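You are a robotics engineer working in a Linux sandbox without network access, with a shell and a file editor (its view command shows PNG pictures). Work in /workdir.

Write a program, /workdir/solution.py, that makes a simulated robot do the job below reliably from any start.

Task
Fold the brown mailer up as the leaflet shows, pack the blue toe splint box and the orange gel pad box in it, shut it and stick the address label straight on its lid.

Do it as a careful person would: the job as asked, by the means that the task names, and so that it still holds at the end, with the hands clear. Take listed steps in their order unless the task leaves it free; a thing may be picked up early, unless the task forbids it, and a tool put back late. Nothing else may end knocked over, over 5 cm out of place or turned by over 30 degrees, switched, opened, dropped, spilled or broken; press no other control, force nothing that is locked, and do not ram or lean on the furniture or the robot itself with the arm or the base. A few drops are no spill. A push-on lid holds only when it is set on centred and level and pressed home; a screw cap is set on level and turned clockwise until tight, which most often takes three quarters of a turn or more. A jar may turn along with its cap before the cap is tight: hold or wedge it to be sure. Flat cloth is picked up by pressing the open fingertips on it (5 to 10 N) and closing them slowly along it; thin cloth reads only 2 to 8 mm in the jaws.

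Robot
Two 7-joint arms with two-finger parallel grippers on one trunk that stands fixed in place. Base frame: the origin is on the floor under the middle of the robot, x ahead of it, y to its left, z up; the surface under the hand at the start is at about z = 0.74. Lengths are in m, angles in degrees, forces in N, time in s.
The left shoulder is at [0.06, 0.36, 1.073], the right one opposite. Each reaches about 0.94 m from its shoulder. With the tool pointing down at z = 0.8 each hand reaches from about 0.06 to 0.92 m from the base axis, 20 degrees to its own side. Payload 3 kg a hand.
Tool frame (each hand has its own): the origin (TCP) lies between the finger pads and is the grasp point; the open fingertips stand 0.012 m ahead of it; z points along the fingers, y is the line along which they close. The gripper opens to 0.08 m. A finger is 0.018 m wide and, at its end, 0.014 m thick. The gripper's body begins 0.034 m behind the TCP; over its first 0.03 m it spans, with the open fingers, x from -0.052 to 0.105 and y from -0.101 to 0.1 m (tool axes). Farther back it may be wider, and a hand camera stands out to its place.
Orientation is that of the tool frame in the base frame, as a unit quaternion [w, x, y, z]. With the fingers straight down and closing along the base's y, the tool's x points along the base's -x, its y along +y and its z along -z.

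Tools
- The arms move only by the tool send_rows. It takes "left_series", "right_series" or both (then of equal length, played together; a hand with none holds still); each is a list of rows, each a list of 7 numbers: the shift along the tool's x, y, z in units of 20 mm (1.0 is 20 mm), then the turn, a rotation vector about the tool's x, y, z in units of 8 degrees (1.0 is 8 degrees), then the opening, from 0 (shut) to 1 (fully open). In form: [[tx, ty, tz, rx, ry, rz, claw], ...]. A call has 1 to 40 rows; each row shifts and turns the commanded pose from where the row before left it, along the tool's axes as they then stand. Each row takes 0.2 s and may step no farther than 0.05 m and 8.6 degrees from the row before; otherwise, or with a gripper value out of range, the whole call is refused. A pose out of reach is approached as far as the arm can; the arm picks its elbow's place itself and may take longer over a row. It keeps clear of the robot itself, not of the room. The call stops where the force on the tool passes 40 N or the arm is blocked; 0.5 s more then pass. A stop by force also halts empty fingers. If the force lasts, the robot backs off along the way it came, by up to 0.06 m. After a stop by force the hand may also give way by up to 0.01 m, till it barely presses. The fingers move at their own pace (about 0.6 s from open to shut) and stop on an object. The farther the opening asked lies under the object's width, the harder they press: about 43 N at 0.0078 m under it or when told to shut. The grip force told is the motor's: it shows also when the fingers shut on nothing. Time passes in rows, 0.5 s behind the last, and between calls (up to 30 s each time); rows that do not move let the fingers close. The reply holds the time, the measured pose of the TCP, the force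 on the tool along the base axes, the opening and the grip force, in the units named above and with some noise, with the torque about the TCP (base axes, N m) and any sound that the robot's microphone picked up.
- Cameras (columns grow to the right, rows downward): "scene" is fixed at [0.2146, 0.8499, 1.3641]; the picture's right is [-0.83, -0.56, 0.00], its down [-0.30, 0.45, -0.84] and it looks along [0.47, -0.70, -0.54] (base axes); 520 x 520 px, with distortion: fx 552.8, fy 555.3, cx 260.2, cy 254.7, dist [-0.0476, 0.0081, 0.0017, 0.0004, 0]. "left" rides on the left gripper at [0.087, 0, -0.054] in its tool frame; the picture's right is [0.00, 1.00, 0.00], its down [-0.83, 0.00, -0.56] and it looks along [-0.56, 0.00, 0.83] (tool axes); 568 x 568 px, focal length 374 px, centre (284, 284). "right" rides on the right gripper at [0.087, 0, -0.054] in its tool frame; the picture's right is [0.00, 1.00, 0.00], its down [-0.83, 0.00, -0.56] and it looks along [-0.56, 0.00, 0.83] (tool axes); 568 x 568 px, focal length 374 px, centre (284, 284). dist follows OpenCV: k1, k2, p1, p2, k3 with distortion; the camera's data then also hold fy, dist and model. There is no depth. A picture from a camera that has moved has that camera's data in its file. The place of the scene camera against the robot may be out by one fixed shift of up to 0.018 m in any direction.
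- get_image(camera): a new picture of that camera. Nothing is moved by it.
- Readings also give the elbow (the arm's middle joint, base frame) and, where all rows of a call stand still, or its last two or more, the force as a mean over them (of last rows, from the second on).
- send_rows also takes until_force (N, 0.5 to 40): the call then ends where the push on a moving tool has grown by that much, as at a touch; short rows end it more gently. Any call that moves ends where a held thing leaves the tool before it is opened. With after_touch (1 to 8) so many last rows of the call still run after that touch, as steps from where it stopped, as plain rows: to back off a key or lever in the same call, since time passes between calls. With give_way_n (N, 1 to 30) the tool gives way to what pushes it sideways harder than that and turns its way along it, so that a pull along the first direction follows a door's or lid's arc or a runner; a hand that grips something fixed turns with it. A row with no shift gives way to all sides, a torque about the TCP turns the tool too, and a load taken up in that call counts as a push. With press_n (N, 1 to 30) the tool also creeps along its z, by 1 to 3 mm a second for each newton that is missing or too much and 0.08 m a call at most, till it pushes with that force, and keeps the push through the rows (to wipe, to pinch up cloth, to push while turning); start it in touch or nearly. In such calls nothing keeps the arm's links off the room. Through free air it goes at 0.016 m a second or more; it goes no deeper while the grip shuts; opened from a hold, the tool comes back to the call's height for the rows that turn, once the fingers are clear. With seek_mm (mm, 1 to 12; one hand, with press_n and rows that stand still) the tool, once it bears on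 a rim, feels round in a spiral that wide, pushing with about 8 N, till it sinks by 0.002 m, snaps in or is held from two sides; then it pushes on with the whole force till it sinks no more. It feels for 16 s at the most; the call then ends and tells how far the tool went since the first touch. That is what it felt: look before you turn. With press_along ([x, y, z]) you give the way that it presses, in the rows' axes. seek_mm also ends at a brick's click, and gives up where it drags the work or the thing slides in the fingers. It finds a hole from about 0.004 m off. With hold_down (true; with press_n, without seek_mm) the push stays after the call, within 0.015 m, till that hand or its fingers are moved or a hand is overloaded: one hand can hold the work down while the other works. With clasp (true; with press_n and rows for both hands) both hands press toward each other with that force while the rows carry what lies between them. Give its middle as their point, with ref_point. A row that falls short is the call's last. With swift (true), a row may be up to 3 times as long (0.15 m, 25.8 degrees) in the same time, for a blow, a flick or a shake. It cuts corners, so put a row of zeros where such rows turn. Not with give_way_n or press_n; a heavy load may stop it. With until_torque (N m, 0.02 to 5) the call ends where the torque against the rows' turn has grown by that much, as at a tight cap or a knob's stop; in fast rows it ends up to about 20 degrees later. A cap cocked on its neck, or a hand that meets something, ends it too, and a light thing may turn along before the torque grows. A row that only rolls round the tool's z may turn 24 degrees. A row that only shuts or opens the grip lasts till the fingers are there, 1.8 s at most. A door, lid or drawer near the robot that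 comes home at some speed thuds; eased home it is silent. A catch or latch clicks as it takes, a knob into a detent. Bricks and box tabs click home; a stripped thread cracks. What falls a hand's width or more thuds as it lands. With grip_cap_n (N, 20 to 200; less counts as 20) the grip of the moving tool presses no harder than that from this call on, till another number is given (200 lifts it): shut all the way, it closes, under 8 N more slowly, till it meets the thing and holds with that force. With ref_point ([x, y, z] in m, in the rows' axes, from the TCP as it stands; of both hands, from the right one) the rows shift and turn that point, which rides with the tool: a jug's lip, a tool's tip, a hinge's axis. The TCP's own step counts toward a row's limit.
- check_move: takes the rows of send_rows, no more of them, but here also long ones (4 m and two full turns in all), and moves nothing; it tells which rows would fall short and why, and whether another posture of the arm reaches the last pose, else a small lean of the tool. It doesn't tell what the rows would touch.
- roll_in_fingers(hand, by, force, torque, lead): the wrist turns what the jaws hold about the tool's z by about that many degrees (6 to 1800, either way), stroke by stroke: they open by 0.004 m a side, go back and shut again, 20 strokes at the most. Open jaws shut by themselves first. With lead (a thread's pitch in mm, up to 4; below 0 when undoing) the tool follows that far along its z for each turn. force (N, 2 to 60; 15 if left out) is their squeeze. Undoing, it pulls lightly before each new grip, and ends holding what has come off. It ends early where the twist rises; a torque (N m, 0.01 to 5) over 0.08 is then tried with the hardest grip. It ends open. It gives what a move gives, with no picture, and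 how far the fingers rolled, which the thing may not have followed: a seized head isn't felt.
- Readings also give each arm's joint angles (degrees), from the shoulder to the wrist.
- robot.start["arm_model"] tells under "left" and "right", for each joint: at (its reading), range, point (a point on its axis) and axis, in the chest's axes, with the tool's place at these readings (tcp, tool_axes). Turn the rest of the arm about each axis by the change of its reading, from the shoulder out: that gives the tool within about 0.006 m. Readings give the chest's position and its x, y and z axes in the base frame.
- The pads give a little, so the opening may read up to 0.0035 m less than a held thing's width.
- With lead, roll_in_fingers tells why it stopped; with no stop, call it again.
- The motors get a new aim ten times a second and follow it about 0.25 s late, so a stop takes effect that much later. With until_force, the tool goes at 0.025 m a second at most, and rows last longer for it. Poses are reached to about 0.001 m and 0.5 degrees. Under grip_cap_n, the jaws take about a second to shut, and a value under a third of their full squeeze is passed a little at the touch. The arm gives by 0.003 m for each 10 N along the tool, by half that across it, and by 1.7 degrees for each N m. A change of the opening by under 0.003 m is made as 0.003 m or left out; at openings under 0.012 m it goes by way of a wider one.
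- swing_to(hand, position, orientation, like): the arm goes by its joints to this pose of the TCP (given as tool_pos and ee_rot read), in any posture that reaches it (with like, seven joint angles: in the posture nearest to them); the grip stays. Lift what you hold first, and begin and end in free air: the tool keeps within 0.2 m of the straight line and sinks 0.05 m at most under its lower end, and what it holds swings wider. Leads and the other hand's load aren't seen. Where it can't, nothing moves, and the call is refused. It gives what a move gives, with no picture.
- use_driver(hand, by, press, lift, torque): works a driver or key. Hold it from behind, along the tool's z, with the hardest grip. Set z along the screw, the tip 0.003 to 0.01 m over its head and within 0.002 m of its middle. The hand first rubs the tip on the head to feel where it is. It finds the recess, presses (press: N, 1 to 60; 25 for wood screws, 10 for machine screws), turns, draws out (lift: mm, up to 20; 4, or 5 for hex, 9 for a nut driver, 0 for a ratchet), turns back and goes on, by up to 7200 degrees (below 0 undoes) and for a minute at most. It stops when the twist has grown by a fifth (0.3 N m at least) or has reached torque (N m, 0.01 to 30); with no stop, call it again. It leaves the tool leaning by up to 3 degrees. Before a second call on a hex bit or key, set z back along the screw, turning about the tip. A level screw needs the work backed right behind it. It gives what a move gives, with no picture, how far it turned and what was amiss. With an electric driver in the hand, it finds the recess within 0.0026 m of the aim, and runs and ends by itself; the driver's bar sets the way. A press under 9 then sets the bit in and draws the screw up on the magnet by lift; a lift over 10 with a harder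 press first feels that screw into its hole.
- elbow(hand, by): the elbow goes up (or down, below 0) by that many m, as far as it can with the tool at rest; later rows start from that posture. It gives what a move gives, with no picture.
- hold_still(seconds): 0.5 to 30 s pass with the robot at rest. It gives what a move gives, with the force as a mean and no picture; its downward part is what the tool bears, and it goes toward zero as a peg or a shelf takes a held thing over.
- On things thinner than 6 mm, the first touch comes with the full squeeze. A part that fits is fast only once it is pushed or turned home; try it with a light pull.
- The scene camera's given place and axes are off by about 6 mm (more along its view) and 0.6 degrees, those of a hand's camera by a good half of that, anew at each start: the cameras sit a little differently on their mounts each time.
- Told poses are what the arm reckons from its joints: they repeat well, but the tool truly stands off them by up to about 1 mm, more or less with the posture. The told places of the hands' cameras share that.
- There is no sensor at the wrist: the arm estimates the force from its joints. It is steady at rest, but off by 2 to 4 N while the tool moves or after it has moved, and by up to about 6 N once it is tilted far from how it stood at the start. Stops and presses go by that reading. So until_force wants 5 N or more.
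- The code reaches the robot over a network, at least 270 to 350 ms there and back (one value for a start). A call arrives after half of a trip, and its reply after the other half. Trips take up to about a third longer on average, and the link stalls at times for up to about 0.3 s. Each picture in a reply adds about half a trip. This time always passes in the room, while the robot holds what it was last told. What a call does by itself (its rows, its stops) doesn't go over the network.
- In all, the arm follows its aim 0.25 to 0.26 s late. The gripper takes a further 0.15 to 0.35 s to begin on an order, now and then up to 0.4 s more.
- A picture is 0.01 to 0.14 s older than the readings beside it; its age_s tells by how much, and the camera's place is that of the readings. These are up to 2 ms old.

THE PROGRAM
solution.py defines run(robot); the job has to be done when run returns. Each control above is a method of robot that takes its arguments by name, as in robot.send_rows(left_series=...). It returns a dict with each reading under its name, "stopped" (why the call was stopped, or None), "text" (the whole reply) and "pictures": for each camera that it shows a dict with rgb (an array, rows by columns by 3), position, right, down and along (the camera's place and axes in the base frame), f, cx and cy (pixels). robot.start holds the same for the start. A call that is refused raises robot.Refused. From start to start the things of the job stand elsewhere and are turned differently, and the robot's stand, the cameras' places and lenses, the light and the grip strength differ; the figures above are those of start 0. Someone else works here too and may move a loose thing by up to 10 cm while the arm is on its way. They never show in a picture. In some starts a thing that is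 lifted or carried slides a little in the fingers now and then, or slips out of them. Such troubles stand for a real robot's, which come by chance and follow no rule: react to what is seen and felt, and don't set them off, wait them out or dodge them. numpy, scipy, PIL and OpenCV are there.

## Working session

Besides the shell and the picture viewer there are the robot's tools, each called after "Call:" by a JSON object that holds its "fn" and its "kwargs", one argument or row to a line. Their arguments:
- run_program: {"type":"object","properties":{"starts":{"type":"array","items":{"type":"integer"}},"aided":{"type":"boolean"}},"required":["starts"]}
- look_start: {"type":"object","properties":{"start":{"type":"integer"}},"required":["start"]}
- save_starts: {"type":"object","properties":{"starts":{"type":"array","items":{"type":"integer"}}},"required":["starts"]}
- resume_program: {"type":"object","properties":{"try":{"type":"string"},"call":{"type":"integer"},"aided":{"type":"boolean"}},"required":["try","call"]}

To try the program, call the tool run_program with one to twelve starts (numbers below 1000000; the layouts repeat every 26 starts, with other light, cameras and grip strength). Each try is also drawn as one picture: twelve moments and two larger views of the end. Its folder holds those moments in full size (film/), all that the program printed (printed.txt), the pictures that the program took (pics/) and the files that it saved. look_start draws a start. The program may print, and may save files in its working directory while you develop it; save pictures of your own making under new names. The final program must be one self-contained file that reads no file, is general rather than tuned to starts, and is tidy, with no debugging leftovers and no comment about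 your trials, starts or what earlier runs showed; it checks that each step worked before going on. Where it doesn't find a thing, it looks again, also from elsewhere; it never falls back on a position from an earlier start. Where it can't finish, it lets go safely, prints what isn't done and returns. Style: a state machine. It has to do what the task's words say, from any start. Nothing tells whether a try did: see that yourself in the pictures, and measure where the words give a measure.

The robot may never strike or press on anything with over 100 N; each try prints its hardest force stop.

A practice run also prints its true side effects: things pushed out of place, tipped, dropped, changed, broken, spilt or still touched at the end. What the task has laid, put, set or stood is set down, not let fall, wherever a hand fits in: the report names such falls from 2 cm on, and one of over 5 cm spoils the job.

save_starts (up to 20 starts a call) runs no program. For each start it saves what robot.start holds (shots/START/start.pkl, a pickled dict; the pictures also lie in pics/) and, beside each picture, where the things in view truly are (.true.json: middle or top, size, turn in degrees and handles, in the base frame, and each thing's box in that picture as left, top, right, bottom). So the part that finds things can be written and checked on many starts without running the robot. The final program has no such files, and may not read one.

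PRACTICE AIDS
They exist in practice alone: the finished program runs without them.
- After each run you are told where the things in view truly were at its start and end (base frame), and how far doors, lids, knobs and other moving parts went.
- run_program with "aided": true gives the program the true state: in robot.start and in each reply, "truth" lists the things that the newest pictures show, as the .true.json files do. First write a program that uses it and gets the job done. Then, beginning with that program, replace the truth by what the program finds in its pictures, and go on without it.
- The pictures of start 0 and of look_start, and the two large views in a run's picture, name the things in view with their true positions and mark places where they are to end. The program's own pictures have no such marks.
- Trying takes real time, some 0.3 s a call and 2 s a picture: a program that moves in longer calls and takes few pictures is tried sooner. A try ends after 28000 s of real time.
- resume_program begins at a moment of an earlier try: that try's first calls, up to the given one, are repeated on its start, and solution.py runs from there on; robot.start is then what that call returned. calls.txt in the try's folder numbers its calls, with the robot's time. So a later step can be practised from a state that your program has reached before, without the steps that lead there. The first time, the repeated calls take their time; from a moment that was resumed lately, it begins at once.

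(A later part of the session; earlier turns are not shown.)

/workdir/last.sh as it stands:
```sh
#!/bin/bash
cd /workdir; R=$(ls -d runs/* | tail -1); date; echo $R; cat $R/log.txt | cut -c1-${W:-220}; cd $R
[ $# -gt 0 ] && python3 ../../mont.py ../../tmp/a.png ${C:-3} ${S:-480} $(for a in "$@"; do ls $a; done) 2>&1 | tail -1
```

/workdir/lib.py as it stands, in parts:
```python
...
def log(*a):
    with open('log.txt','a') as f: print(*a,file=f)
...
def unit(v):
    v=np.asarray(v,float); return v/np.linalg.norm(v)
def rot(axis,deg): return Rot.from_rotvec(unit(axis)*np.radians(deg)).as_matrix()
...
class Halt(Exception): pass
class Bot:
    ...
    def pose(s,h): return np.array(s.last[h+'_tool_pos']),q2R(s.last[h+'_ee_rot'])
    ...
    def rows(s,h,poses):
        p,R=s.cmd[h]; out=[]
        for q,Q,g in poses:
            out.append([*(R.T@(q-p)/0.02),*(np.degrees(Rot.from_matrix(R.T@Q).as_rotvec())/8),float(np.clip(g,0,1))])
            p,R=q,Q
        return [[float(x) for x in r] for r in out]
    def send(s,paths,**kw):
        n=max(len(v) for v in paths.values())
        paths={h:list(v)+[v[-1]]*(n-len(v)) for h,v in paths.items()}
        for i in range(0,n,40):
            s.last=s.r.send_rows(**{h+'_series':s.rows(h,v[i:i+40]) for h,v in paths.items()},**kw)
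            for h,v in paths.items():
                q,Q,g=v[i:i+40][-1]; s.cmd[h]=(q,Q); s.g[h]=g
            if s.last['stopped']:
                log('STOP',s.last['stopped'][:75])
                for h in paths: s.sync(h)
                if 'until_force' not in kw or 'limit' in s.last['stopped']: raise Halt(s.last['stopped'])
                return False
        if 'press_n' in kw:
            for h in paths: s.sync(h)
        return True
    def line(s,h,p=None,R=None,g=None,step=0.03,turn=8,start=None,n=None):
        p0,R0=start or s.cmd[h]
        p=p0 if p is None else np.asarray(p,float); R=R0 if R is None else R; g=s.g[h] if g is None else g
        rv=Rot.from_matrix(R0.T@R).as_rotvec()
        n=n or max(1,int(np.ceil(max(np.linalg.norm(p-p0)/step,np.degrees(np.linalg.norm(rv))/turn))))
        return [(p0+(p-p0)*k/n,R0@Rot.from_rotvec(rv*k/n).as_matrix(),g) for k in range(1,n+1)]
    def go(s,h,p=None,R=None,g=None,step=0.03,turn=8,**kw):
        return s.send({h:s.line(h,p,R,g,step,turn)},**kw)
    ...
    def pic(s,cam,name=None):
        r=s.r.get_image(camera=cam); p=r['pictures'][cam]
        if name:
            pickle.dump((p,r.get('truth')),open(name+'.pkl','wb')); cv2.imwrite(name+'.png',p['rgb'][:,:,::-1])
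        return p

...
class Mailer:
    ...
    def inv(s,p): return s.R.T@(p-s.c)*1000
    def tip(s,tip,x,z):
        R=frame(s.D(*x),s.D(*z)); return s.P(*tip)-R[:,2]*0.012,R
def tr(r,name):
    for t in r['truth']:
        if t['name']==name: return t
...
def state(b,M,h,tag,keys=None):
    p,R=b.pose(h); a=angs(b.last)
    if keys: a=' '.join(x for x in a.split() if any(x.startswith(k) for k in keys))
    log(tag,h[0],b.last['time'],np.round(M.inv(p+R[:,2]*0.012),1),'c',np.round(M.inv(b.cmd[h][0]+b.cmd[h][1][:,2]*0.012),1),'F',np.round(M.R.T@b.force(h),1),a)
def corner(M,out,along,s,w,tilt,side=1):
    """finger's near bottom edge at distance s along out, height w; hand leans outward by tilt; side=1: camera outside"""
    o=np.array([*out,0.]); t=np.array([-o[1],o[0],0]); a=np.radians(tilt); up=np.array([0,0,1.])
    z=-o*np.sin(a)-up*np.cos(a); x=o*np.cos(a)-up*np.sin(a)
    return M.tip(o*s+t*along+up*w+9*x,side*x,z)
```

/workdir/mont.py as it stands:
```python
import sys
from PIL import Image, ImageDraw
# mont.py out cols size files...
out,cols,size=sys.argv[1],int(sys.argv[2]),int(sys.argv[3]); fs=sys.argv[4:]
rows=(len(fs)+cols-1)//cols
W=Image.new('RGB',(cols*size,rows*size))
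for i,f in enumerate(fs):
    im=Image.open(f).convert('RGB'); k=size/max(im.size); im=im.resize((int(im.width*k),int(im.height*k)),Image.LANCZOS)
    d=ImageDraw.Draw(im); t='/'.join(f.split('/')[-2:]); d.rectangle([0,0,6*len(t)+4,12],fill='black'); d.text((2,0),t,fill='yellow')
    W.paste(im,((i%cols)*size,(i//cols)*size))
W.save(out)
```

```bash
cd /workdir; ./last.sh
```

```text
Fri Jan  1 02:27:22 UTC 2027
runs/012_start9
press l 45.7 [-76.9  29.9   6.6] c [-76.9  29.9   6.6] F [-2.5  0.2 10.6] M[0.418, t0 fW=0 LfE=0 RfE=0
at30 r 50.9 [  66.1 -109.9   38.9] c [  65.  -108.3   20.7] F [-0.8 -0.8 -0.4] M[0.419, t0 fW=-0.9 LfE=0 RfE=0
off r 52.3 [  65.7 -115.6   13. ] c [  65.  -114.3   -4.5] F [ 0.1 -1.3  0.3] M[0.419, t0 fW=-0.9 LfE=0 RfE=0
at60 r 54.6 [ 65.3 -91.9  58. ] c [ 65.  -90.6  39.6] F [-1.  -0.3 -0.9] M[0.419, t0 fW=-0.9 LfE=0 RfE=0
off r 56.7 [  65.6 -114.8   22.1] c [  65.  -113.8    4.2] F [-0.3  0.2 -0.2] M[0.419, t0 fW=-0.9 LfE=0 RfE=0
at90 r 59.5 [ 65.7 -67.2  64.7] c [ 65.  -65.8  47. ] F [-0.2 -1.5 -0.2] M[0.419, t0 fW=-0.9 LfE=0 RfE=0
off r 61.8 [  66.4 -109.6   38.6] c [  65.  -108.3   20.7] F [-0.2 -0.9  0.1] M[0.419, t0 fW=-0.9 LfE=0 RfE=0
at130 r 65.1 [ 65.3 -35.6  55.4] c [ 65.  -33.7  37.1] F [-0.  -1.1  0.1] M[0.419, t0 fW=-0.9 LfE=0 RfE=0
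off r 67.9 [ 65.5 -98.8  52.9] c [ 65.  -97.6  34.3] F [-1.2 -1.3  0.4] M[0.419, t0 fW=-0.9 LfE=0 RfE=0
at160 r 71.4 [ 65.1 -19.9  37.3] c [ 65.  -19.   19.1] F [-1.5 -0.1 -0.5] M[0.419, t0 fW=-0.9 LfE=0 RfE=0
off r 74.7 [ 65.7 -91.4  58.1] c [ 65.  -90.6  39.6] F [-1.6 -0.4  0.3] M[0.419, t0 fW=-0.9 LfE=0 RfE=0
at175 r 78.1 [ 67.  -20.1  34.7] c [ 65.  -15.8   7.4] F [-0.3  0.2 -0.4] M[0.419, t0 fW=-0.9 LfE=0 RfE=0
off r 81.9 [ 67.  -97.6  60.1] c [ 65.  -90.6  39.6] F [-0.9 -1.1  0.1] M[0.419, t0 fW=-0.9 LfE=0 RfE=0
at175 r 86.3 [ 67.3 -20.1  34.3] c [ 65.  -15.8   7.4] F [ 0.2 -0.5  1.1] M[0.419, t0 fW=-0.9 LfE=0 RfE=0
off r 90.8 [ 66.9 -97.1  61. ] c [ 65.  -90.6  39.6] F [-1.6 -1.1  0.4] M[0.419, t0 fW=-0.9 LfE=0 RfE=0
at175 r 95.3 [ 67.1 -20.6  34. ] c [ 65.  -15.8   7.4] F [ 0.6 -0.2  1.1] M[0.419, t0 fW=-0.9 LfE=0 RfE=0
held r 116.2 [ 67.1 -20.6  34.1] c [ 65.  -15.8   7.4] F [ 0.4 -0.1  1.1] M[0.419, t0 fW=-0.9 LfE=0 RfE=0
off r 120.6 [ 66.9 -96.9  60.3] c [ 65.  -90.6  39.6] F [-1.1 -1.1 -0.4] M[0.419, t0 fW=-0.9 LfE=0 RfE=0
waited r 141.5 [ 67.  -96.9  60.2] c [ 65.  -90.6  39.6] F [-1.3 -1.1 -0.3] M[0.419, t0 fW=-0.9 LfE=0 RfE=0
```

```bash
cd /workdir; head -32 runs/012_start9/calls.txt | tail -13 | tr '\n' ';'; cat > solution.py <<'E'
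import sys,os,time; sys.path.insert(0,'/workdir')
from lib import *
def run(robot):
    b=Bot(robot); m=tr(b.last,'brown mailer'); M=Mailer(m['centre'],m['yaw'])
    R=lambda *t: corner(M,(0,-1),65,*t)
    def txt(r): log('\n'.join(l for l in r['text'].split('\n') if not l.startswith(('left_','chest','right_m','right_o','right_g','time','right_f','right_ee')))); log([k for k in r if not k.startswith(('left_','right_'))])
    txt(b.last)
    txt(robot.check_move(right_series=b.rows('right',b.line('right',*R(140,-15,30),step=0.015))))
    b.go('right',*R(140,-15,30),step=0.015); txt(b.last)
    b.go('right',*R(105,-10,30),step=0.015); txt(b.last)
    b.pic('scene','p00')
E
```

```text
20 36.0 s send_rows;21 37.9 s send_rows;22 40.4 s send_rows;23 44.1 s send_rows;24 45.7 s send_rows;25 47.4 s send_rows;26 49.0 s send_rows;27 50.9 s send_rows;28 52.3 s send_rows;29 54.6 s send_rows;30 56.7 s send_rows;31 59.5 s send_rows;32 61.8 s send_rows;
```

Call:
{"fn": "resume_program", "kwargs": {
  "try": "012_start9",
  "call": 24,
  "aided": true
}}

```text
start 9: the program ran to its end; ended at 50 s after 4 calls; force stops 0; side effects: parcel is still touched; parcel front is still touched; picture: runs/013_start9/film.png
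truly, at the start (base frame, m): brown mailer middle [0.536, 0.162, 0.741], turned -81.0 degrees; blue toe splint box middle [0.604, 0.457, 0.749], turned 46.0 degrees; brown mailer inside top [0.54, 0.163, 0.743], turned -81.0 degrees; orange gel pad box middle [0.804, 0.395, 0.748], turned 15.0 degrees; address label middle [0.719, -0.194, 0.815], turned -58.0 degrees; brown mailer left inner wall middle [0.507, 0.351, 0.741], turned to 0.0 degrees (shut 90.0, open 0.0); brown mailer left wall top middle [0.512, 0.318, 0.741], turned to 0.0 degrees (shut 90.0, open 0.0); brown mailer left outer wall middle [0.517, 0.285, 0.741], turned to -0.0 degrees (shut 90.0, open 0.0); brown mailer left back ear middle [0.603, 0.289, 0.741], turned to 0.0 degrees (shut 90.0, open 0.0); brown mailer left front ear middle [0.434, 0.263, 0.741], turned to -0.0 degrees (shut 90.0, open 0.0); brown mailer right inner wall middle [0.565, -0.027, 0.741], turned to 0.0 degrees (shut 90.0, open 0.0); brown mailer right wall top middle [0.56, 0.006, 0.741], turned to 0.0 degrees (shut 90.0, open 0.0); brown mailer right outer wall middle [0.555, 0.04, 0.741], turned to -0.0 degrees (shut 90.0, open 0.0); brown mailer right back ear middle [0.638, 0.062, 0.741], turned to 0.0 degrees (shut 90.0, open 0.0); brown mailer left lid wing middle [0.691, 0.292, 0.741], turned to 0.0 degrees (shut 90.0, open 0.0); label feeder middle [0.755, -0.172, 0.777], turned -58.0 degrees
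truly, at the end (base frame, m): brown mailer middle [0.419, 0.047, 0.741], turned -89.0 degrees; blue toe splint box middle [0.604, 0.457, 0.749], turned 46.0 degrees; brown mailer inside top [0.423, 0.048, 0.743], turned -89.0 degrees; orange gel pad box middle [0.804, 0.395, 0.748], turned 15.0 degrees; address label middle [0.719, -0.194, 0.815], turned -58.0 degrees; brown mailer left outer wall middle [0.416, 0.171, 0.742], turned to 0.0 degrees (shut 90.0, open 0.0); brown mailer right front ear middle [0.336, -0.069, 0.741], turned to 0.0 degrees (shut 90.0, open 0.0); brown mailer left back ear middle [0.502, 0.164, 0.742], turned to 0.1 degrees (shut 90.0, open 0.0); brown mailer front wall middle [0.332, 0.045, 0.741], turned to -0.6 degrees (shut 90.0, open 0.0); brown mailer back wall middle [0.506, 0.049, 0.741], turned to -0.0 degrees (shut 90.0, open 0.0); brown mailer left front ear middle [0.33, 0.16, 0.741], turned to 0.0 degrees (shut 90.0, open 0.0); brown mailer right outer wall middle [0.421, -0.077, 0.742], turned to 0.0 degrees (shut 90.0, open 0.0); brown mailer left lid wing middle [0.589, 0.156, 0.742], turned to 0.0 degrees (shut 90.0, open 0.0); brown mailer right wall top middle [0.422, -0.11, 0.742], turned to 0.0 degrees (shut 90.0, open 0.0); brown mailer lid middle [0.591, 0.051, 0.741], turned to 0.0 degrees (shut 90.0, open 0.0); brown mailer right inner wall middle [0.423, -0.144, 0.742], turned to 0.0 degrees (shut 90.0, open 0.0)
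truly, parts that move: brown mailer left inner wall turns from 90 (shut) to 0 (open) degrees: 0 at the start, 0 to 0 on the way, 0 at the end; brown mailer left wall top turns from 90 (shut) to 0 (open) degrees: 0 at the start, 0 to 0 on the way, 0 at the end; brown mailer left outer wall turns from 90 (shut) to 0 (open) degrees: -0 at the start, -0 to -0 on the way, 0 at the end; brown mailer left back ear turns from 90 (shut) to 0 (open) degrees: 0 at the start, 0 to 0.1 on the way, 0.1 at the end; brown mailer left front ear turns from 90 (shut) to 0 (open) degrees: -0 at the start, -0 to -0 on the way, 0 at the end; brown mailer right inner wall turns from 90 (shut) to 0 (open) degrees: 0 at the start, 0 to 0 on the way, 0 at the end; brown mailer right wall top turns from 90 (shut) to 0 (open) degrees: 0 at the start, 0 to 0 on the way, 0 at the end; brown mailer right outer wall turns from 90 (shut) to 0 (open) degrees: -0 at the start, -0 to -0 on the way, 0 at the end
```

```bash
cd /workdir; W=600 ./last.sh
```

```text
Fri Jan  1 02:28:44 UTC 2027
runs/013_start9
right_tool_pos: [0.2637, -0.02, 0.8057]
right_joint angles: [121.1, 38.7, -43.7, 131.1, 164.8, -15.9, -81.3]
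right_elbow: [-0.0171, -0.1219, 1.2829]
left joints allow a turn about the tool's z of: [190.0, -260.0]
['stopped', 'text', 'time', "left joints allow a turn about the tool's z of", 'chest position', 'chest axes', 'truth', 'pictures', 'arm_model']
right hand would fall short: row 4, 5 (row 4: the arm would meet the robot's body; short by 0.004 m and 0.0 degrees; no clear posture reaches the last pose from here; it does with the tool turned by [0.0, 15.0, 0.0] degrees about the base axes)
['stopped', 'text', 'right hand would fall short', 'truth', 'pictures']
right_tool_pos: [0.2651, -0.0195, 0.7502]
right_joint angles: [117.6, 47.3, -38.3, 128.2, 164.9, -11.0, -76.4]
right_elbow: [-0.0229, -0.0921, 1.2398]
right hand out of reach, approached as far as the arm can: row 4 (row 4: the arm would meet the robot's body; short by 0.004 m and 0.0 degrees)
right joints allow a turn about the tool's z of: [50.0, -50.0]
['stopped', 'text', 'time', 'right hand out of reach, approached as far as the arm can', "right joints allow a turn about the tool's z of", 'chest position', 'chest axes', 'truth', 'pictures']
right_tool_pos: [0.3001, -0.0191, 0.7549]
right_joint angles: [111.7, 46.5, -37.6, 126.8, 160.9, -10.2, -77.6]
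right_elbow: [0.005, -0.0869, 1.243]
right joints allow a turn about the tool's z of: [200.0, -180.0]
['stopped', 'text', 'time', "right joints allow a turn about the tool's z of", 'chest position', 'chest axes', 'truth', 'pictures']
```

```bash
cd /workdir; python3 - <<'E'
s=open('lib.py').read()
s=s.replace("""            if s.last['stopped']:
""","""            for k in s.last:
                if 'reach' in k: log('SHORT',k,s.last[k]); raise Halt(k)
            known=('left_','right_','chest','time','stopp','stops so','left joints','right joints')
            for l in s.last['text'].split('\\n'):
                if not l.startswith(known): log('  TEXT',l[:200])
            if s.last['stopped']:
""",1)
open('lib.py','w').write(s)
E
cat > solution.py <<'E'
import sys,os,time; sys.path.insert(0,'/workdir')
from lib import *
def run(robot):
    b=Bot(robot); m=tr(b.last,'brown mailer'); M=Mailer(m['centre'],m['yaw'])
    K=['fW','M','t','RfE','LfE']
    def st(h,tag,k=K): state(b,M,h,tag,k)
    R=lambda *t: corner(M,(0,-1),65,*t)
    b.send({'left':b.line('left',n=3)},press_n=12,hold_down=True); st('left','press')
    def P(th,r=50):
        a=np.radians(th); return R(56.5+r*np.cos(a)+1.5*np.sin(a),1.5+r*np.sin(a)-1.5*np.cos(a),min(30,max(0,(170-th)*0.6)))
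    def arc(a,c,rs=None):
        n=max(1,int(abs(c-a)/8)); b.send({'right':[(*P(t),0) for t in np.linspace(a,c,n+1)[1:]]})
    b.go('right',*R(122,20,25),step=0.015); b.go('right',*R(120,-15,25),step=0.01);  b.go('right',*P(-12),step=0.01)
    cur=-12
    for th,hold,back in ((30,0,-8),(60,0,5),(90,0,20),(130,0,40),(160,0,55),(175,0,55),(175,0,55),(175,20,55)):
        arc(cur,th); st('right','at%d'%th)
        if hold: b.last=robot.hold_still(seconds=hold); st('right','held')
        arc(th,back); cur=back; st('right','off')
    b.last=robot.hold_still(seconds=15); st('right','waited')
    b.pic('right','p00')
E
```

```text
(no output)
```

Call:
{"fn": "resume_program", "kwargs": {
  "try": "012_start9",
  "call": 24,
  "aided": true
}}

```text
start 9: the program ran to its end; ended at 140 s after 23 calls; force stops 0; side effects: parcel is still touched; picture: runs/014_start9/film.png
truly, at the start (base frame, m): brown mailer middle [0.536, 0.162, 0.741], turned -81.0 degrees; blue toe splint box middle [0.604, 0.457, 0.749], turned 46.0 degrees; brown mailer inside top [0.54, 0.163, 0.743], turned -81.0 degrees; orange gel pad box middle [0.804, 0.395, 0.748], turned 15.0 degrees; address label middle [0.719, -0.194, 0.815], turned -58.0 degrees; brown mailer left inner wall middle [0.507, 0.351, 0.741], turned to 0.0 degrees (shut 90.0, open 0.0); brown mailer left wall top middle [0.512, 0.318, 0.741], turned to 0.0 degrees (shut 90.0, open 0.0); brown mailer left outer wall middle [0.517, 0.285, 0.741], turned to -0.0 degrees (shut 90.0, open 0.0); brown mailer left back ear middle [0.603, 0.289, 0.741], turned to 0.0 degrees (shut 90.0, open 0.0); brown mailer left front ear middle [0.434, 0.263, 0.741], turned to -0.0 degrees (shut 90.0, open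 0.0); brown mailer right inner wall middle [0.565, -0.027, 0.741], turned to 0.0 degrees (shut 90.0, open 0.0); brown mailer right wall top middle [0.56, 0.006, 0.741], turned to 0.0 degrees (shut 90.0, open 0.0); brown mailer right outer wall middle [0.555, 0.04, 0.741], turned to -0.0 degrees (shut 90.0, open 0.0); brown mailer right back ear middle [0.638, 0.062, 0.741], turned to 0.0 degrees (shut 90.0, open 0.0); brown mailer left lid wing middle [0.691, 0.292, 0.741], turned to 0.0 degrees (shut 90.0, open 0.0); label feeder middle [0.755, -0.172, 0.777], turned -58.0 degrees
truly, at the end (base frame, m): brown mailer middle [0.429, 0.045, 0.741], turned -83.0 degrees; blue toe splint box middle [0.604, 0.457, 0.749], turned 46.0 degrees; brown mailer inside top [0.433, 0.045, 0.743], turned -83.0 degrees; orange gel pad box middle [0.804, 0.395, 0.748], turned 15.0 degrees; address label middle [0.719, -0.194, 0.815], turned -58.0 degrees; brown mailer left outer wall middle [0.414, 0.168, 0.742], turned to 0.2 degrees (shut 90.0, open 0.0); brown mailer left back ear middle [0.5, 0.169, 0.742], turned to 0.8 degrees (shut 90.0, open 0.0); brown mailer front wall middle [0.343, 0.034, 0.742], turned to 0.3 degrees (shut 90.0, open 0.0); brown mailer right front ear middle [0.358, -0.08, 0.742], turned to -0.1 degrees (shut 90.0, open 0.0); brown mailer back wall middle [0.515, 0.055, 0.741], turned to 0.0 degrees (shut 90.0, open 0.0); brown mailer left front ear middle [0.33, 0.148, 0.742], turned to 0.0 degrees (shut 90.0, open 0.0); brown mailer right outer wall middle [0.444, -0.079, 0.742], turned to 0.1 degrees (shut 90.0, open 0.0); brown mailer left lid wing middle [0.588, 0.17, 0.742], turned to 1.0 degrees (shut 90.0, open 0.0); brown mailer right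 wall top middle [0.448, -0.112, 0.742], turned to 0.0 degrees (shut 90.0, open 0.0); brown mailer lid middle [0.6, 0.066, 0.741], turned to -0.0 degrees (shut 90.0, open 0.0); brown mailer right inner wall middle [0.452, -0.145, 0.742], turned to 0.0 degrees (shut 90.0, open 0.0)
truly, parts that move: brown mailer left inner wall turns from 90 (shut) to 0 (open) degrees: 0 at the start, 0 to 0 on the way, 0 at the end; brown mailer left wall top turns from 90 (shut) to 0 (open) degrees: 0 at the start, 0 to 0 on the way, 0 at the end; brown mailer left outer wall turns from 90 (shut) to 0 (open) degrees: -0 at the start, -0 to 12.8 on the way, 0.2 at the end; brown mailer left back ear turns from 90 (shut) to 0 (open) degrees: 0 at the start, 0 to 11.8 on the way, 0.8 at the end; brown mailer left front ear turns from 90 (shut) to 0 (open) degrees: -0 at the start, -0 to -0 on the way, 0 at the end; brown mailer right inner wall turns from 90 (shut) to 0 (open) degrees: 0 at the start, 0 to 0 on the way, 0 at the end; brown mailer right wall top turns from 90 (shut) to 0 (open) degrees: 0 at the start, 0 to 0 on the way, 0 at the end; brown mailer right outer wall turns from 90 (shut) to 0 (open) degrees: -0 at the start, -0 to 0.1 on the way, 0.1 at the end
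```

```bash
cd /workdir; ./last.sh
```

```text
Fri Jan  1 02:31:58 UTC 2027
runs/014_start9
press l 47.2 [-77.7  30.2   6.7] c [-77.7  30.2   6.7] F [-2.4  0.  11.1] M[0.418, t0 fW=0 LfE=0 RfE=0
at30 r 53.6 [  65.4 -108.8   21. ] c [  65.  -108.3   20.7] F [ 2.3 -5.2 -2.6] M[0.424, t10 fW=9.1 LfE=0 RfE=0
off r 55.3 [  64.6 -113.2  -11.7] c [  65.  -113.6  -11.4] F [-0.7 -0.7  0.5] M[0.424, t0 fW=-0.8 LfE=0 RfE=0
at60 r 57.8 [ 68.2 -92.3  40.1] c [ 65.  -90.6  39.6] F [  7.8 -11.    2.6] M[0.437, t13 fW=13.8 LfE=0 RfE=0
off r 59.9 [  64.6 -114.3    0.3] c [  65.  -114.2   -0.1] F [-0.8 -0.7  0.7] M[0.429, t0 fW=0.3 LfE=0 RfE=-0.1
at90 r 62.7 [ 64.5 -65.6  47.9] c [ 65.  -65.8  47. ] F [-0.8 -0.5  0. ] M[0.429, t0 fW=0.3 LfE=0 RfE=-0.1
off r 65.2 [  64.2 -111.4   13.5] c [  65.  -111.8   12.7] F [-0.4 -1.1  0.1] M[0.429, t0 fW=0.3 LfE=0 RfE=-0.1
at130 r 68.6 [ 64.1 -33.4  38.2] c [ 65.  -33.7  37.1] F [-0.4  0.   0.5] M[0.429, t0 fW=0.3 LfE=0 RfE=-0.1
off r 71.7 [  64.7 -102.8   28.4] c [  65.  -103.6   28. ] F [-1.2 -0.1 -0.6] M[0.429, t0 fW=0.3 LfE=0 RfE=-0.1
at160 r 75.5 [ 64.2 -18.6  20.8] c [ 65.  -19.   19.1] F [-0.5 -0.5  1. ] M[0.429, t0 fW=0.3 LfE=0 RfE=-0.1
off r 79.0 [ 64.5 -93.6  38. ] c [ 65.  -94.2  37.1] F [-0.6 -1.4  0.7] M[0.429, t0 fW=0.3 LfE=0 RfE=-0.1
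at175 r 83.0 [ 66.6 -17.6   7.8] c [ 65.  -15.8   7.4] F [ 0.2 -1.1 -0.7] M[0.429, t0 fW=0.3 LfE=0 RfE=-0.1
off r 86.9 [ 64.8 -95.5  37.2] c [ 65.  -94.2  37.1] F [-0.2 -1.8  0.3] M[0.429, t0 fW=0.3 LfE=0 RfE=-0.1
at175 r 91.0 [ 66.5 -17.8   7.5] c [ 65.  -15.8   7.4] F [-0.8  0.8  0.4] M[0.429, t0 fW=0.3 LfE=0 RfE=-0.1
off r 95.0 [ 65.2 -94.6  37.4] c [ 65.  -94.2  37.1] F [-0.2 -0.4  0.2] M[0.429, t0 fW=0.3 LfE=0 RfE=-0.1
at175 r 98.9 [ 66.3 -17.7   9.1] c [ 65.  -15.8   7.4] F [-0.9 -0.5 -0.1] M[0.429, t0 fW=0.3 LfE=0 RfE=-0.1
held r 119.8 [ 66.2 -17.8   7.9] c [ 65.  -15.8   7.4] F [-0.8 -0.5 -0.2] M[0.429, t0 fW=0.3 LfE=0 RfE=-0.1
off r 123.6 [ 64.9 -95.3  37.9] c [ 65.  -94.2  37.1] F [-0.9 -0.8 -0.2] M[0.429, t0 fW=0.3 LfE=0 RfE=-0.1
waited r 139.7 [ 64.9 -95.2  37.9] c [ 65.  -94.2  37.1] F [-1.1 -0.8 -0.1] M[0.429, t0 fW=0.3 LfE=0 RfE=-0.1
```

```bash
cd /workdir; cat > solution.py <<'E'
import sys,os,time; sys.path.insert(0,'/workdir')
from lib import *
def run(robot):
    b=Bot(robot); m=tr(b.last,'brown mailer'); M=Mailer(m['centre'],m['yaw'])
    K=['fW','M','t','RfE','LfE']
    def st(h,tag,k=K): state(b,M,h,tag,k)
    R=lambda *t: corner(M,(0,-1),65,*t); L=lambda *t: M.tip(t,(-1,0,0),(0.5,0,-1))
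    def hold(u,v):
        b.go('left',*L(*M.inv(b.pose('left')[0]+b.pose('left')[1][:,2]*0.012)[:2],15)); b.go('left',*L(u,v,10),step=0.015)
        b.send({'left':b.line('left',n=4)},press_n=25,hold_down=True); st('left','press')
    hold(-35,15)
    def P(th,r=50):
        a=np.radians(th); return R(56.5+r*np.cos(a)+1.5*np.sin(a),1.5+r*np.sin(a)-1.5*np.cos(a),min(30,max(0,(170-th)*0.6)))
    def arc(a,c,rs=None):
        n=max(1,int(abs(c-a)/8)); b.send({'right':[(*P(t),0) for t in np.linspace(a,c,n+1)[1:]]})
    b.go('right',*R(122,20,25),step=0.015); b.go('right',*R(120,-15,25),step=0.01);  b.go('right',*P(-12),step=0.01)
    cur=-12
    for th,hd,back in ((30,0,-8),(60,0,5),(90,0,20),(130,0,40),(160,0,55),(175,0,55),(175,0,55),(175,20,55)):
        if th==130: hold(-78,30)
        arc(cur,th); st('right','at%d'%th)
        if th==30 and tr(b.last,'brown mailer front wall')['now']<15: return
        if hd: b.last=robot.hold_still(seconds=hd); st('right','held')
        arc(th,back); cur=back; st('right','off')
    b.last=robot.hold_still(seconds=15); st('right','waited')
    b.pic('right','p00')
E
```

```text
(no output)
```

Call:
{"fn": "resume_program", "kwargs": {
  "try": "012_start9",
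  "call": 24,
  "aided": true
}}

```text
start 9: the program ran to its end; ended at 148 s after 28 calls; force stops 0; side effects: parcel is still touched; picture: runs/015_start9/film.png
truly, at the start (base frame, m): brown mailer middle [0.536, 0.162, 0.741], turned -81.0 degrees; blue toe splint box middle [0.604, 0.457, 0.749], turned 46.0 degrees; brown mailer inside top [0.54, 0.163, 0.743], turned -81.0 degrees; orange gel pad box middle [0.804, 0.395, 0.748], turned 15.0 degrees; address label middle [0.719, -0.194, 0.815], turned -58.0 degrees; brown mailer left inner wall middle [0.507, 0.351, 0.741], turned to 0.0 degrees (shut 90.0, open 0.0); brown mailer left wall top middle [0.512, 0.318, 0.741], turned to 0.0 degrees (shut 90.0, open 0.0); brown mailer left outer wall middle [0.517, 0.285, 0.741], turned to -0.0 degrees (shut 90.0, open 0.0); brown mailer left back ear middle [0.603, 0.289, 0.741], turned to 0.0 degrees (shut 90.0, open 0.0); brown mailer left front ear middle [0.434, 0.263, 0.741], turned to -0.0 degrees (shut 90.0, open 0.0); brown mailer right inner wall middle [0.565, -0.027, 0.741], turned to 0.0 degrees (shut 90.0, open 0.0); brown mailer right wall top middle [0.56, 0.006, 0.741], turned to 0.0 degrees (shut 90.0, open 0.0); brown mailer right outer wall middle [0.555, 0.04, 0.741], turned to -0.0 degrees (shut 90.0, open 0.0); brown mailer right back ear middle [0.638, 0.062, 0.741], turned to 0.0 degrees (shut 90.0, open 0.0); brown mailer left lid wing middle [0.691, 0.292, 0.741], turned to 0.0 degrees (shut 90.0, open 0.0); label feeder middle [0.755, -0.172, 0.777], turned -58.0 degrees
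truly, at the end (base frame, m): brown mailer middle [0.435, 0.082, 0.741], turned -85.0 degrees; blue toe splint box middle [0.604, 0.457, 0.749], turned 46.0 degrees; brown mailer inside top [0.439, 0.083, 0.743], turned -85.0 degrees; orange gel pad box middle [0.804, 0.395, 0.748], turned 15.0 degrees; address label middle [0.719, -0.194, 0.815], turned -58.0 degrees; brown mailer right front ear middle [0.363, -0.039, 0.756], turned to 0.0 degrees (shut 90.0, open 0.0); brown mailer left outer wall middle [0.426, 0.206, 0.741], turned to 0.0 degrees (shut 90.0, open 0.0); brown mailer back wall middle [0.522, 0.089, 0.741], turned to 0.0 degrees (shut 90.0, open 0.0); brown mailer left back ear middle [0.512, 0.204, 0.742], turned to 0.9 degrees (shut 90.0, open 0.0); brown mailer front wall middle [0.353, 0.076, 0.756], turned to 29.2 degrees (shut 90.0, open 0.0); brown mailer left front ear middle [0.345, 0.19, 0.756], turned to 0.0 degrees (shut 90.0, open 0.0); brown mailer right outer wall middle [0.445, -0.041, 0.741], turned to -0.0 degrees (shut 90.0, open 0.0); brown mailer right wall top middle [0.448, -0.075, 0.741], turned to -0.0 degrees (shut 90.0, open 0.0); brown mailer lid middle [0.607, 0.096, 0.741], turned to -0.0 degrees (shut 90.0, open 0.0); brown mailer right inner wall middle [0.45, -0.108, 0.741], turned to 0.0 degrees (shut 90.0, open 0.0); brown mailer left lid wing middle [0.6, 0.2, 0.742], turned to 0.8 degrees (shut 90.0, open 0.0)
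truly, parts that move: brown mailer left inner wall turns from 90 (shut) to 0 (open) degrees: 0 at the start, 0 to 0 on the way, 0 at the end; brown mailer left wall top turns from 90 (shut) to 0 (open) degrees: 0 at the start, 0 to 0 on the way, 0 at the end; brown mailer left outer wall turns from 90 (shut) to 0 (open) degrees: -0 at the start, -0 to 1 on the way, 0 at the end; brown mailer left back ear turns from 90 (shut) to 0 (open) degrees: 0 at the start, 0 to 0.9 on the way, 0.9 at the end; brown mailer left front ear turns from 90 (shut) to 0 (open) degrees: -0 at the start, -0 to -0 on the way, 0 at the end; brown mailer right inner wall turns from 90 (shut) to 0 (open) degrees: 0 at the start, 0 to 0 on the way, 0 at the end; brown mailer right wall top turns from 90 (shut) to 0 (open) degrees: 0 at the start, 0 to 0 on the way, -0 at the end; brown mailer right outer wall turns from 90 (shut) to 0 (open) degrees: -0 at the start, -0 to -0 on the way, -0 at the end
```

```bash
cd /workdir; ./last.sh
```

```text
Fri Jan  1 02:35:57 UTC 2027
runs/015_start9
press l 50.1 [-32.1  15.6   6.7] c [-32.1  15.6   6.7] F [-7.  -1.6 22.4] M[0.419, t0 fW=0 LfE=0 RfE=0
at30 r 56.4 [  64.8 -109.    20.3] c [  65.  -108.3   20.7] F [-0.1 -3.2 -3.9] M[0.422, t0 fW=29.8 LfE=0 RfE=0
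off r 58.0 [  64.8 -113.7  -11.4] c [  65.  -113.6  -11.4] F [-1.2 -0.6  1.3] M[0.422, t0 fW=9.6 LfE=0 RfE=0
at60 r 60.5 [ 64.6 -91.8  40.1] c [ 65.  -90.6  39.6] F [ 0.7 -4.9 -0.4] M[0.422, t0 fW=54.2 LfE=0 RfE=0
off r 62.5 [  64.6 -114.7   -0.2] c [  65.  -114.2   -0.1] F [-0.4 -0.1  0.3] M[0.422, t0 fW=24.8 LfE=0 RfE=0
at90 r 65.5 [ 68.5 -70.3  46.8] c [ 65.  -65.8  47. ] F [ 11.  -15.5  -1.8] M[0.432, t1 fW=61.9 LfE=0 RfE=0
off r 68.0 [  64.6 -112.2   13. ] c [  65.  -111.8   12.7] F [-1.2 -1.3  0.4] M[0.427, t0 fW=29.6 LfE=0 RfE=0
press l 72.3 [-72.6  29.3   6.9] c [-72.6  29.3   6.9] F [ 1.1 -3.3 25.4] M[0.435, t0 fW=29.2 LfE=0 RfE=0
at130 r 76.2 [ 64.2 -33.6  37.9] c [ 65.  -33.7  37.1] F [-1.1 -0.1  0.1] M[0.435, t0 fW=29.2 LfE=0 RfE=0
off r 79.4 [  64.4 -103.7   28.8] c [  65.  -103.6   28. ] F [-0.4 -1.4  0.6] M[0.435, t0 fW=29.2 LfE=0 RfE=0
at160 r 83.2 [ 65.  -18.9  20.2] c [ 65.  -19.   19.1] F [ 0.2 -1.1 -0.8] M[0.435, t0 fW=29.2 LfE=0 RfE=0
off r 86.7 [ 65.  -94.   37.9] c [ 65.  -94.2  37.1] F [ 0.3 -2.1  0.7] M[0.435, t0 fW=29.2 LfE=0 RfE=0
at175 r 90.6 [ 65.9 -18.1   8.1] c [ 65.  -15.8   7.4] F [-1.2 -0.1  0.5] M[0.435, t0 fW=29.2 LfE=0 RfE=0
off r 94.5 [ 65.4 -95.6  37.6] c [ 65.  -94.2  37.1] F [-0.2 -0.8  0.8] M[0.435, t0 fW=29.2 LfE=0 RfE=0
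at175 r 98.5 [ 66.8 -17.9   8.9] c [ 65.  -15.8   7.4] F [-1.  -0.5 -0.7] M[0.435, t0 fW=29.2 LfE=0 RfE=0
off r 102.4 [ 65.6 -95.8  37.6] c [ 65.  -94.2  37.1] F [-0.1 -1.5 -0.4] M[0.435, t0 fW=29.2 LfE=0 RfE=0
at175 r 106.5 [ 66.6 -18.5   8.6] c [ 65.  -15.8   7.4] F [-1.2 -0.2 -0.6] M[0.435, t0 fW=29.2 LfE=0 RfE=0
held r 127.3 [ 66.5 -18.5   8.6] c [ 65.  -15.8   7.4] F [-1.2  0.  -0.6] M[0.435, t0 fW=29.2 LfE=0 RfE=0
off r 131.2 [ 65.  -95.9  37.5] c [ 65.  -94.2  37.1] F [-0.5 -0.3 -0.5] M[0.435, t0 fW=29.2 LfE=0 RfE=0
waited r 147.1 [ 65.4 -95.4  37.6] c [ 65.  -94.2  37.1] F [-0.6 -0.5 -0.5] M[0.435, t0 fW=29.2 LfE=0 RfE=0
```

```bash
cd /workdir; cat > geom.py <<'E'
"""offline geometry: hand, arm and mailer models (mm for the hand and mailer)"""
import numpy as np, cv2, pickle
from functools import lru_cache
from scipy.spatial.transform import Rotation as Rot
from lib import rot, unit, frame, Mailer
I3=np.eye(3)
@lru_cache(None)
def hand_boxes(gap):
    B=[]
    def box(n,x,y,z,R=I3):
        lo=np.array([x[0],y[0],z[0]],float); hi=np.array([x[1],y[1],z[1]],float); B.append((n,(lo+hi)/2,abs(hi-lo)/2,R))
    for s,n in ((1,'+'),(-1,'-')):
        g=gap/2
        box('pad'+n,(-9,9),(s*g,s*(g+14.5)),(-7,12))
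        box('fing'+n,(-10,10),(s*(g+2),s*(g+20)),(-16,-7))
        box('fing'+n,(-10.5,10.5),(s*(g+2),s*(g+26)),(-35,-16))
    box('body',(-21,21),(-102,102),(-104,-34)); box('body',(-26,26),(-60,60),(-104,-40)); box('body',(-32,32),(-32,32),(-112,-80))
    box('block',(-54,-28),(-19,19),(-83,-44))
    B.append(('cam',np.array([95.,0,-66]),np.array([15.,18,13]),rot([0,1,0],-34)))
    B.append(('stalk',np.array([56.,0,-83]),np.array([32.,6,6]),rot([0,1,0],-24)))
    for a in (0,45): B.append(('wrist',np.array([0.,0,-185]),np.array([38.,38,75]),rot([0,0,1],a)))
    box('bump',(-30,30),(0,90),(-152,-112)); box('cable',(-8,8),(-106,0),(-125,-104))
    return B
@lru_cache(None)
def hand_points(gap):
    P=[];N=[]
    for n,c,h,R in hand_boxes(gap):
        st=4 if n[:3] in('pad','fin') else 9
        g=[np.linspace(-x,x,max(2,int(2*x/st)+1)) for x in h]
        X=np.stack(np.meshgrid(*g),-1).reshape(-1,3); X=X[(np.abs(X)>h-1e-6).any(1)]
        P.append(X@R.T+c); N+=[n]*len(X)
    return np.vstack(P),np.array(N)
def hand_sdf(X,gap):
    D=[]
    for n,c,h,R in hand_boxes(gap):
        q=np.abs((X-c)@R)-h; D.append(np.linalg.norm(np.maximum(q,0),axis=1)+np.minimum(q.max(1),0))
    return np.array(D)
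def G(g): return int(round(g*80))
def hand_vs_points(pose,X):
    p,R,g=pose; D=hand_sdf((X-p)@R*1000,G(g)); i=np.unravel_index(D.argmin(),D.shape)
    return D[i],hand_boxes(G(g))[i[0]][0],i[1]
def hand_world(pose):
    p,R,g=pose; P,N=hand_points(G(g)); return p+P@R.T/1000,N
def hand_hand(a,b):
    X,N=hand_world(b); d,n,i=hand_vs_points(a,X); return d,n,N[i]
def hand_table(pose,edge):
    X,N=hand_world(pose); q=np.stack([edge-X[:,0],X[:,2]-0.74],1)*1000
    d=np.linalg.norm(np.maximum(q,0),axis=1)+np.minimum(q.max(1),0); return d.min(),N[d.argmin()]
# ---- mailer: name: parent, hinge point (flat uv), outward direction, polygon (flat uv)
def mirror(P): return [(-u,v) for u,v in P]
def rect(u0,u1,v0,v1): return [(u0,v0),(u1,v0),(u1,v1),(u0,v1)]
PAN={'base':(None,None,None,rect(-93.2,93.2,-56.5,56.5)),
 'fW':('base',(0,-56.5),(0,-1),rect(-90,90,-116.5,-56.5)),'bW':('base',(0,56.5),(0,1),rect(-90,90,56.5,117.9)),
 'lid':('bW',(0,117.9),(0,1),rect(-82,82,117.9,227)),
 'tuck':('lid',(0,227),(0,1),[(-77.5,227),(77.5,227),(77.5,263),(72,276),(60,281),(-60,281),(-72,276),(-77.5,263)])}
EAR=[(0,2.5),(47,2.5),(51,6),(51,43),(26,57.5),(0,58)]
for s,n in ((1,'R'),(-1,'L')):
    m=lambda P:[(s*u,v) for u,v in P]
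    PAN[n+'fE']=('fW',(s*89.9,0),(s,0),m([(89.9+a,-56.5-b) for a,b in EAR]))
    PAN[n+'bE']=('bW',(s*89.9,0),(s,0),m([(89.9+a,56.5+b) for a,b in EAR]))
    PAN[n+'lidwing']=('lid',(s*82,0),(s,0),m([(82+a,117.9+b) for a,b in [(0,2),(10,4),(22,11),(33,22),(44,37),(50,48),(51,84),(0,104)]]))
    PAN[n+'outW']=('base',(s*93.2,0),(s,0),m(rect(93.2,154.3,-57.5,57.5)))
    PAN[n+'Wtop']=(n+'outW',(s*154.3,0),(s,0),m(rect(154.3,161.1,-54,54)))
    PAN[n+'inW']=(n+'Wtop',(s*161.1,0),(s,0),m([(161.1,-54),(220,-51),(220,-40),(222.5,-39),(222.5,-21),(220,-20),(220,20),(222.5,21),(222.5,39),(220,40),(220,51),(161.1,54)]))
def panel_frames(A):
    T={'base':(I3,np.zeros(3))}
    for n,(par,h,o,P) in PAN.items():
        if par is None: continue
        R=rot([o[1],-o[0],0],A.get(n,0)); h=np.array([*h,1.5]); Rp,tp=T[par]; T[n]=(Rp@R,tp+Rp@(h-R@h))
    return T
def flat2box(A,n,u,v,w=1.5):
    R,t=panel_frames(A)[n]; return R@np.array([u,v,w])+t
@lru_cache(None)
def panel_pts(n):
    P=np.array(PAN[n][3],float); o=[]
    for a,b in zip(P,np.roll(P,-1,0)): o+=list(np.linspace(a,b,int(np.linalg.norm(b-a)/2)+2))
    lo,hi=P.min(0),P.max(0)
    o+=[(u,v) for u in np.arange(lo[0],hi[0],5) for v in np.arange(lo[1],hi[1],5) if cv2.pointPolygonTest(P.astype(np.float32),(float(u),float(v)),False)>0]
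    return np.c_[np.array(o),np.full(len(o),1.5)]
def hand_mailer(pose,M,A,lim=6):
    out=[]
    for n,(R,t) in panel_frames(A).items():
        X=M.c+(panel_pts(n)@R.T+t)@M.R.T/1000
        D=hand_sdf((X-pose[0])@pose[1]*1000,G(pose[2])).min(1)-1.45; seen={}
        for (bn,*_),d in zip(hand_boxes(G(pose[2])),D):
            bn=bn.rstrip('+-') if pose[2]<0.05 else bn
            if d<lim: seen[bn]=min(d,seen.get(bn,99))
        out+=['%s/%s%+.0f'%(bn,n,d) for bn,d in seen.items()]
    return out
# ---- arms
AM=pickle.load(open('/workdir/shots/0/start.pkl','rb'))['arm_model']; CH=np.array([0,0,1.073])
class Arm:
    def __init__(s,h):
        m=AM[h]; s.q0=np.radians(m['at']); s.lim=np.radians(m['range']); s.pt=np.array(m['point'])+CH; s.ax=np.array([unit(a) for a in m['axis']])
        s.tcp=np.array(m['tcp'])+CH; s.R=Rot.from_matrix(np.array(m['tool_axes']).T).as_matrix()
    def fk(s,q):
        R=I3; t=np.zeros(3); P=[];A=[]
        Q=Rot.from_rotvec(s.ax*(q-s.q0)[:,None]).as_matrix()
        for i in range(7):
            P.append(R@s.pt[i]+t); A.append(R@s.ax[i]); t=t+R@(s.pt[i]-Q[i]@s.pt[i]); R=R@Q[i]
        return R@s.tcp+t,R@s.R,np.array(P),np.array(A)
    def ik(s,p,R,q,it=40):
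        q=q.copy(); mid=s.lim.mean(1); half=(s.lim[:,1]-s.lim[:,0])/2
        for k in range(it):
            x,Q,P,A=s.fk(q); e=np.r_[p-x,0.3*Rot.from_matrix(R@Q.T).as_rotvec()]
            if np.linalg.norm(e)<2e-4 and k>1: break
            J=np.vstack([np.cross(A,x-P).T,0.3*A.T]); Jp=J.T@np.linalg.inv(J@J.T+2e-4*np.eye(6))
            z=(q-mid)/half; g=-0.3*z**7; g[2]-=0.03*q[2]
            dq=Jp@e+((np.eye(7)-Jp@J)@g if k<it-10 else 0); dq*=min(1,0.3/np.abs(dq).max()); q=np.clip(q+dq,s.lim[:,0],s.lim[:,1])
        return q,np.linalg.norm(e)*1000
    def caps(s,q):
        x,Q,P,A=s.fk(q); w=P[4]; j7=x-Q[:,2]*0.207; e=P[3]
        return [(P[0],e,0.075),(e,e*.35+w*.65,0.075),(e*.35+w*.65,w,0.06),(w-A[5]*0.03,w+A[5]*0.03,0.06),(w,j7,0.052)]
ARM={h:Arm(h) for h in('left','right')}
def caps_pts(c): return np.vstack([np.c_[np.linspace(a,b,8),np.full(8,r)] for a,b,r in c])
def arm_arm(qs,poses):
    C={h:caps_pts(ARM[h].caps(qs[h])) for h in qs}; a,b=C['left'],C['right']
    d=(np.linalg.norm(a[:,None,:3]-b[None,:,:3],axis=2)-a[:,None,3]-b[None,:,3]).min()*1000
    for h,o in(('left','right'),('right','left')):
        p,R,g=poses[h]; d=min(d,(hand_sdf((C[o][:,:3]-p)@R*1000,G(g)).min(0)-C[o][:,3]*1000).min())
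    return d
def arm_table(h,q,edge):
    C=caps_pts(ARM[h].caps(q))[8:]; return (C[:,2]-C[:,3]-0.74).min()*1000
def draw(M,A,poses,edge=0.4,qs=None,view=(-60,25),size=480,span=0.55,centre=(0,20,70),extra=()):
    az,el=np.radians(view); a=-(M.R@np.array([np.cos(el)*np.cos(az),np.cos(el)*np.sin(az),np.sin(el)])); r=unit(np.cross(a,[0,0,1])); d=np.cross(a,r); c=M.P(*centre)
    F=[]
    def quad(P,col,sub=4):
        P=np.array(P)
        if len(P)==4 and sub>1:
            t=np.linspace(0,1,sub+1); g=lambda i,j:(P[0]*(1-t[i])+P[1]*t[i])*(1-t[j])+(P[3]*(1-t[i])+P[2]*t[i])*t[j]
            for i in range(sub):
                for j in range(sub): F.append((np.array([g(i,j),g(i+1,j),g(i+1,j+1),g(i,j+1)]),col,0))
        else: F.append((P,col,1))
    for n,(R,t) in panel_frames(A).items():
        P=np.array(PAN[n][3]); quad(M.c+(np.c_[P,np.full(len(P),1.5)]@R.T+t)@M.R.T/1000,(90,160,210) if n in('base','lid') or 'out' in n else (70,130,190) if n[-1]=='E' or 'wing' in n else (120,185,225))
    for h,(p,R,g) in poses.items():
        for n,cc,hh,Q in hand_boxes(G(g)):
            for ax in range(3):
                for sg in(-1,1):
                    o=[k for k in range(3) if k!=ax]; X=np.zeros((4,3)); X[:,ax]=sg; X[:,o]=[(-1,-1),(1,-1),(1,1),(-1,1)]
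                    quad(p+((X*hh)@Q.T+cc)@R.T/1000,(60,60,60) if n[:3] in('pad','cam','blo','sta') else (230,200,200) if h=='left' else (200,230,200),3 if hh.max()>30 else 1)
    im=np.full((size,size,3),255,np.uint8); pr=lambda P:np.int32(np.c_[(P-c)@r,(P-c)@d]/span*size+size/2)
    cv2.fillPoly(im,[pr(np.array([[edge,-.6,.74],[edge,.7,.74],[1.1,.7,.74],[1.1,-.6,.74]]))],(225,225,225))
    for P,col,ol in sorted(F,key=lambda f:-(f[0].mean(0)@a)):
        n=np.cross(P[1]-P[0],P[2]-P[0]); k=0.6+0.4*abs(unit(n+1e-12)@unit([.3,.5,.8])); cv2.fillPoly(im,[pr(P)],tuple(float(x*k) for x in col))
        if ol: cv2.polylines(im,[pr(P)],True,(0,0,0),1)
    for h,q in (qs or {}).items():
        for p0,p1,rr in ARM[h].caps(q): u=pr(np.array([p0,p1])); cv2.line(im,tuple(map(int,u[0])),tuple(map(int,u[1])),(255,0,0) if h=='left' else (0,160,0),2)
    return im
class Dry:
    """follows key poses offline and reports clearances"""
    def __init__(s,M,edge):
        s.M=M; s.edge=edge; s.q={h:ARM[h].q0.copy() for h in ARM}; s.pose={h:(*ARM[h].fk(s.q[h])[:2],1) for h in ARM}; s.A={}; s.ims=[]
    def step(s,tag,A=None,pic=None,quiet=False,**poses):
        s.A.update(A or {}); o=[]
        for h,(p,R,g) in poses.items():
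            p0,R0,_=s.pose[h]; rv=Rot.from_matrix(R0.T@R).as_rotvec(); n=int(max(np.linalg.norm(p-p0)/0.04,np.linalg.norm(rv)/0.15))+1
            for k in range(1,n+1): s.q[h],e=ARM[h].ik(p0+(p-p0)*k/n,R0@Rot.from_rotvec(rv*k/n).as_matrix(),s.q[h])
            s.pose[h]=(p,R,g)
            if e>1: o.append('%s UNREACHED %.0f'%(h[0],e))
        d,a,b=hand_hand(s.pose['left'],s.pose['right'])
        if d<25: o.append('HH %s/%s %.0f'%(a,b,d))
        d=arm_arm(s.q,s.pose)
        if d<25: o.append('AA %.0f'%d)
        for h in ARM:
            c=hand_mailer(s.pose[h],s.M,s.A); d,n=hand_table(s.pose[h],s.edge)
            if d<6 and not(n[:3]=='pad' and d>1): c.append('%s/table%+.0f'%(n,d))
            if arm_table(h,s.q[h],s.edge)<10: c.append('ARM LOW')
            if c or h in poses: o.append(h[0].upper()+':'+' '.join(c)+(' J'+','.join('%.0f'%x for x in np.degrees(s.q[h])) if h in poses and not quiet else ''))
        print(tag,' | '.join(o))
        if pic:
            im=draw(s.M,s.A,s.pose,s.edge,s.q,view=pic); cv2.putText(im,str(tag),(3,14),0,0.5,(0,0,255)); s.ims.append(im)
    def save(s,cols=4):
        ims=s.ims+[s.ims[0]*0]*(-len(s.ims)%cols); cv2.imwrite('/workdir/tmp/a.png',np.vstack([np.hstack(ims[i:i+cols]) for i in range(0,len(ims),cols)]))
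E
cat > d1.py <<'E'
from geom import *; from lib import *
M=Mailer([0.418,0.049],-89); D=Dry(M,0.40)
R=lambda *t: (*corner(M,(0,-1),0,*t),0); L=lambda *t: (*M.tip(t,(0,1,0),(0,-0.5,-1)),0)
def P(th,r=50):
    a=np.radians(th); return R(56.5+r*np.cos(a)+1.5*np.sin(a),1.5+r*np.sin(a)-1.5*np.cos(a),min(25,max(0,(170-th)*0.6)))
D.step('hold',left=L(0,20,7))
D.step('under',right=R(120,-15,25),pic=(-20,25))
for th in (0,30,60,90): D.step(th,{'fW':th},right=P(th),pic=(-20,25) if th==90 else None)
D.step('hold',left=L(0,100,7))
for th in (130,160,175): D.step(th,{'fW':th},right=P(th),pic=(-20,25) if th>150 else None)
D.save()
E
python3 d1.py
```

```text
hold L:pad/base+0 J30,34,5,120,16,49,-158
under L:pad/base+0 | R: J110,42,-40,144,-15,-4,93
0 L:pad/base+0 | R:pad/fW-7 J109,40,-41,144,-11,-3,87
30 L:pad/base+0 | R:pad/fW-6 J112,36,-44,146,-9,-0,83
60 L:pad/base+0 | R:pad/fW-1 J111,33,-46,145,-8,2,79
90 L:pad/base+0 | R:pad/fW+0 J108,33,-46,144,-7,2,75
hold L:pad/bW+1 J27,42,4,104,13,58,-158 | R:pad/fW+0
130 L:pad/bW+1 | R:pad/fW+0 J98,34,-40,140,-7,2,71
160 AA 7 | L:pad/bW+1 | R:pad/fW+0 J62,30,-10,132,1,15,52
175 AA 1 | L:pad/bW+1 | R:pad/base+4 pad/fW+0 J54,32,-3,128,5,20,45
```

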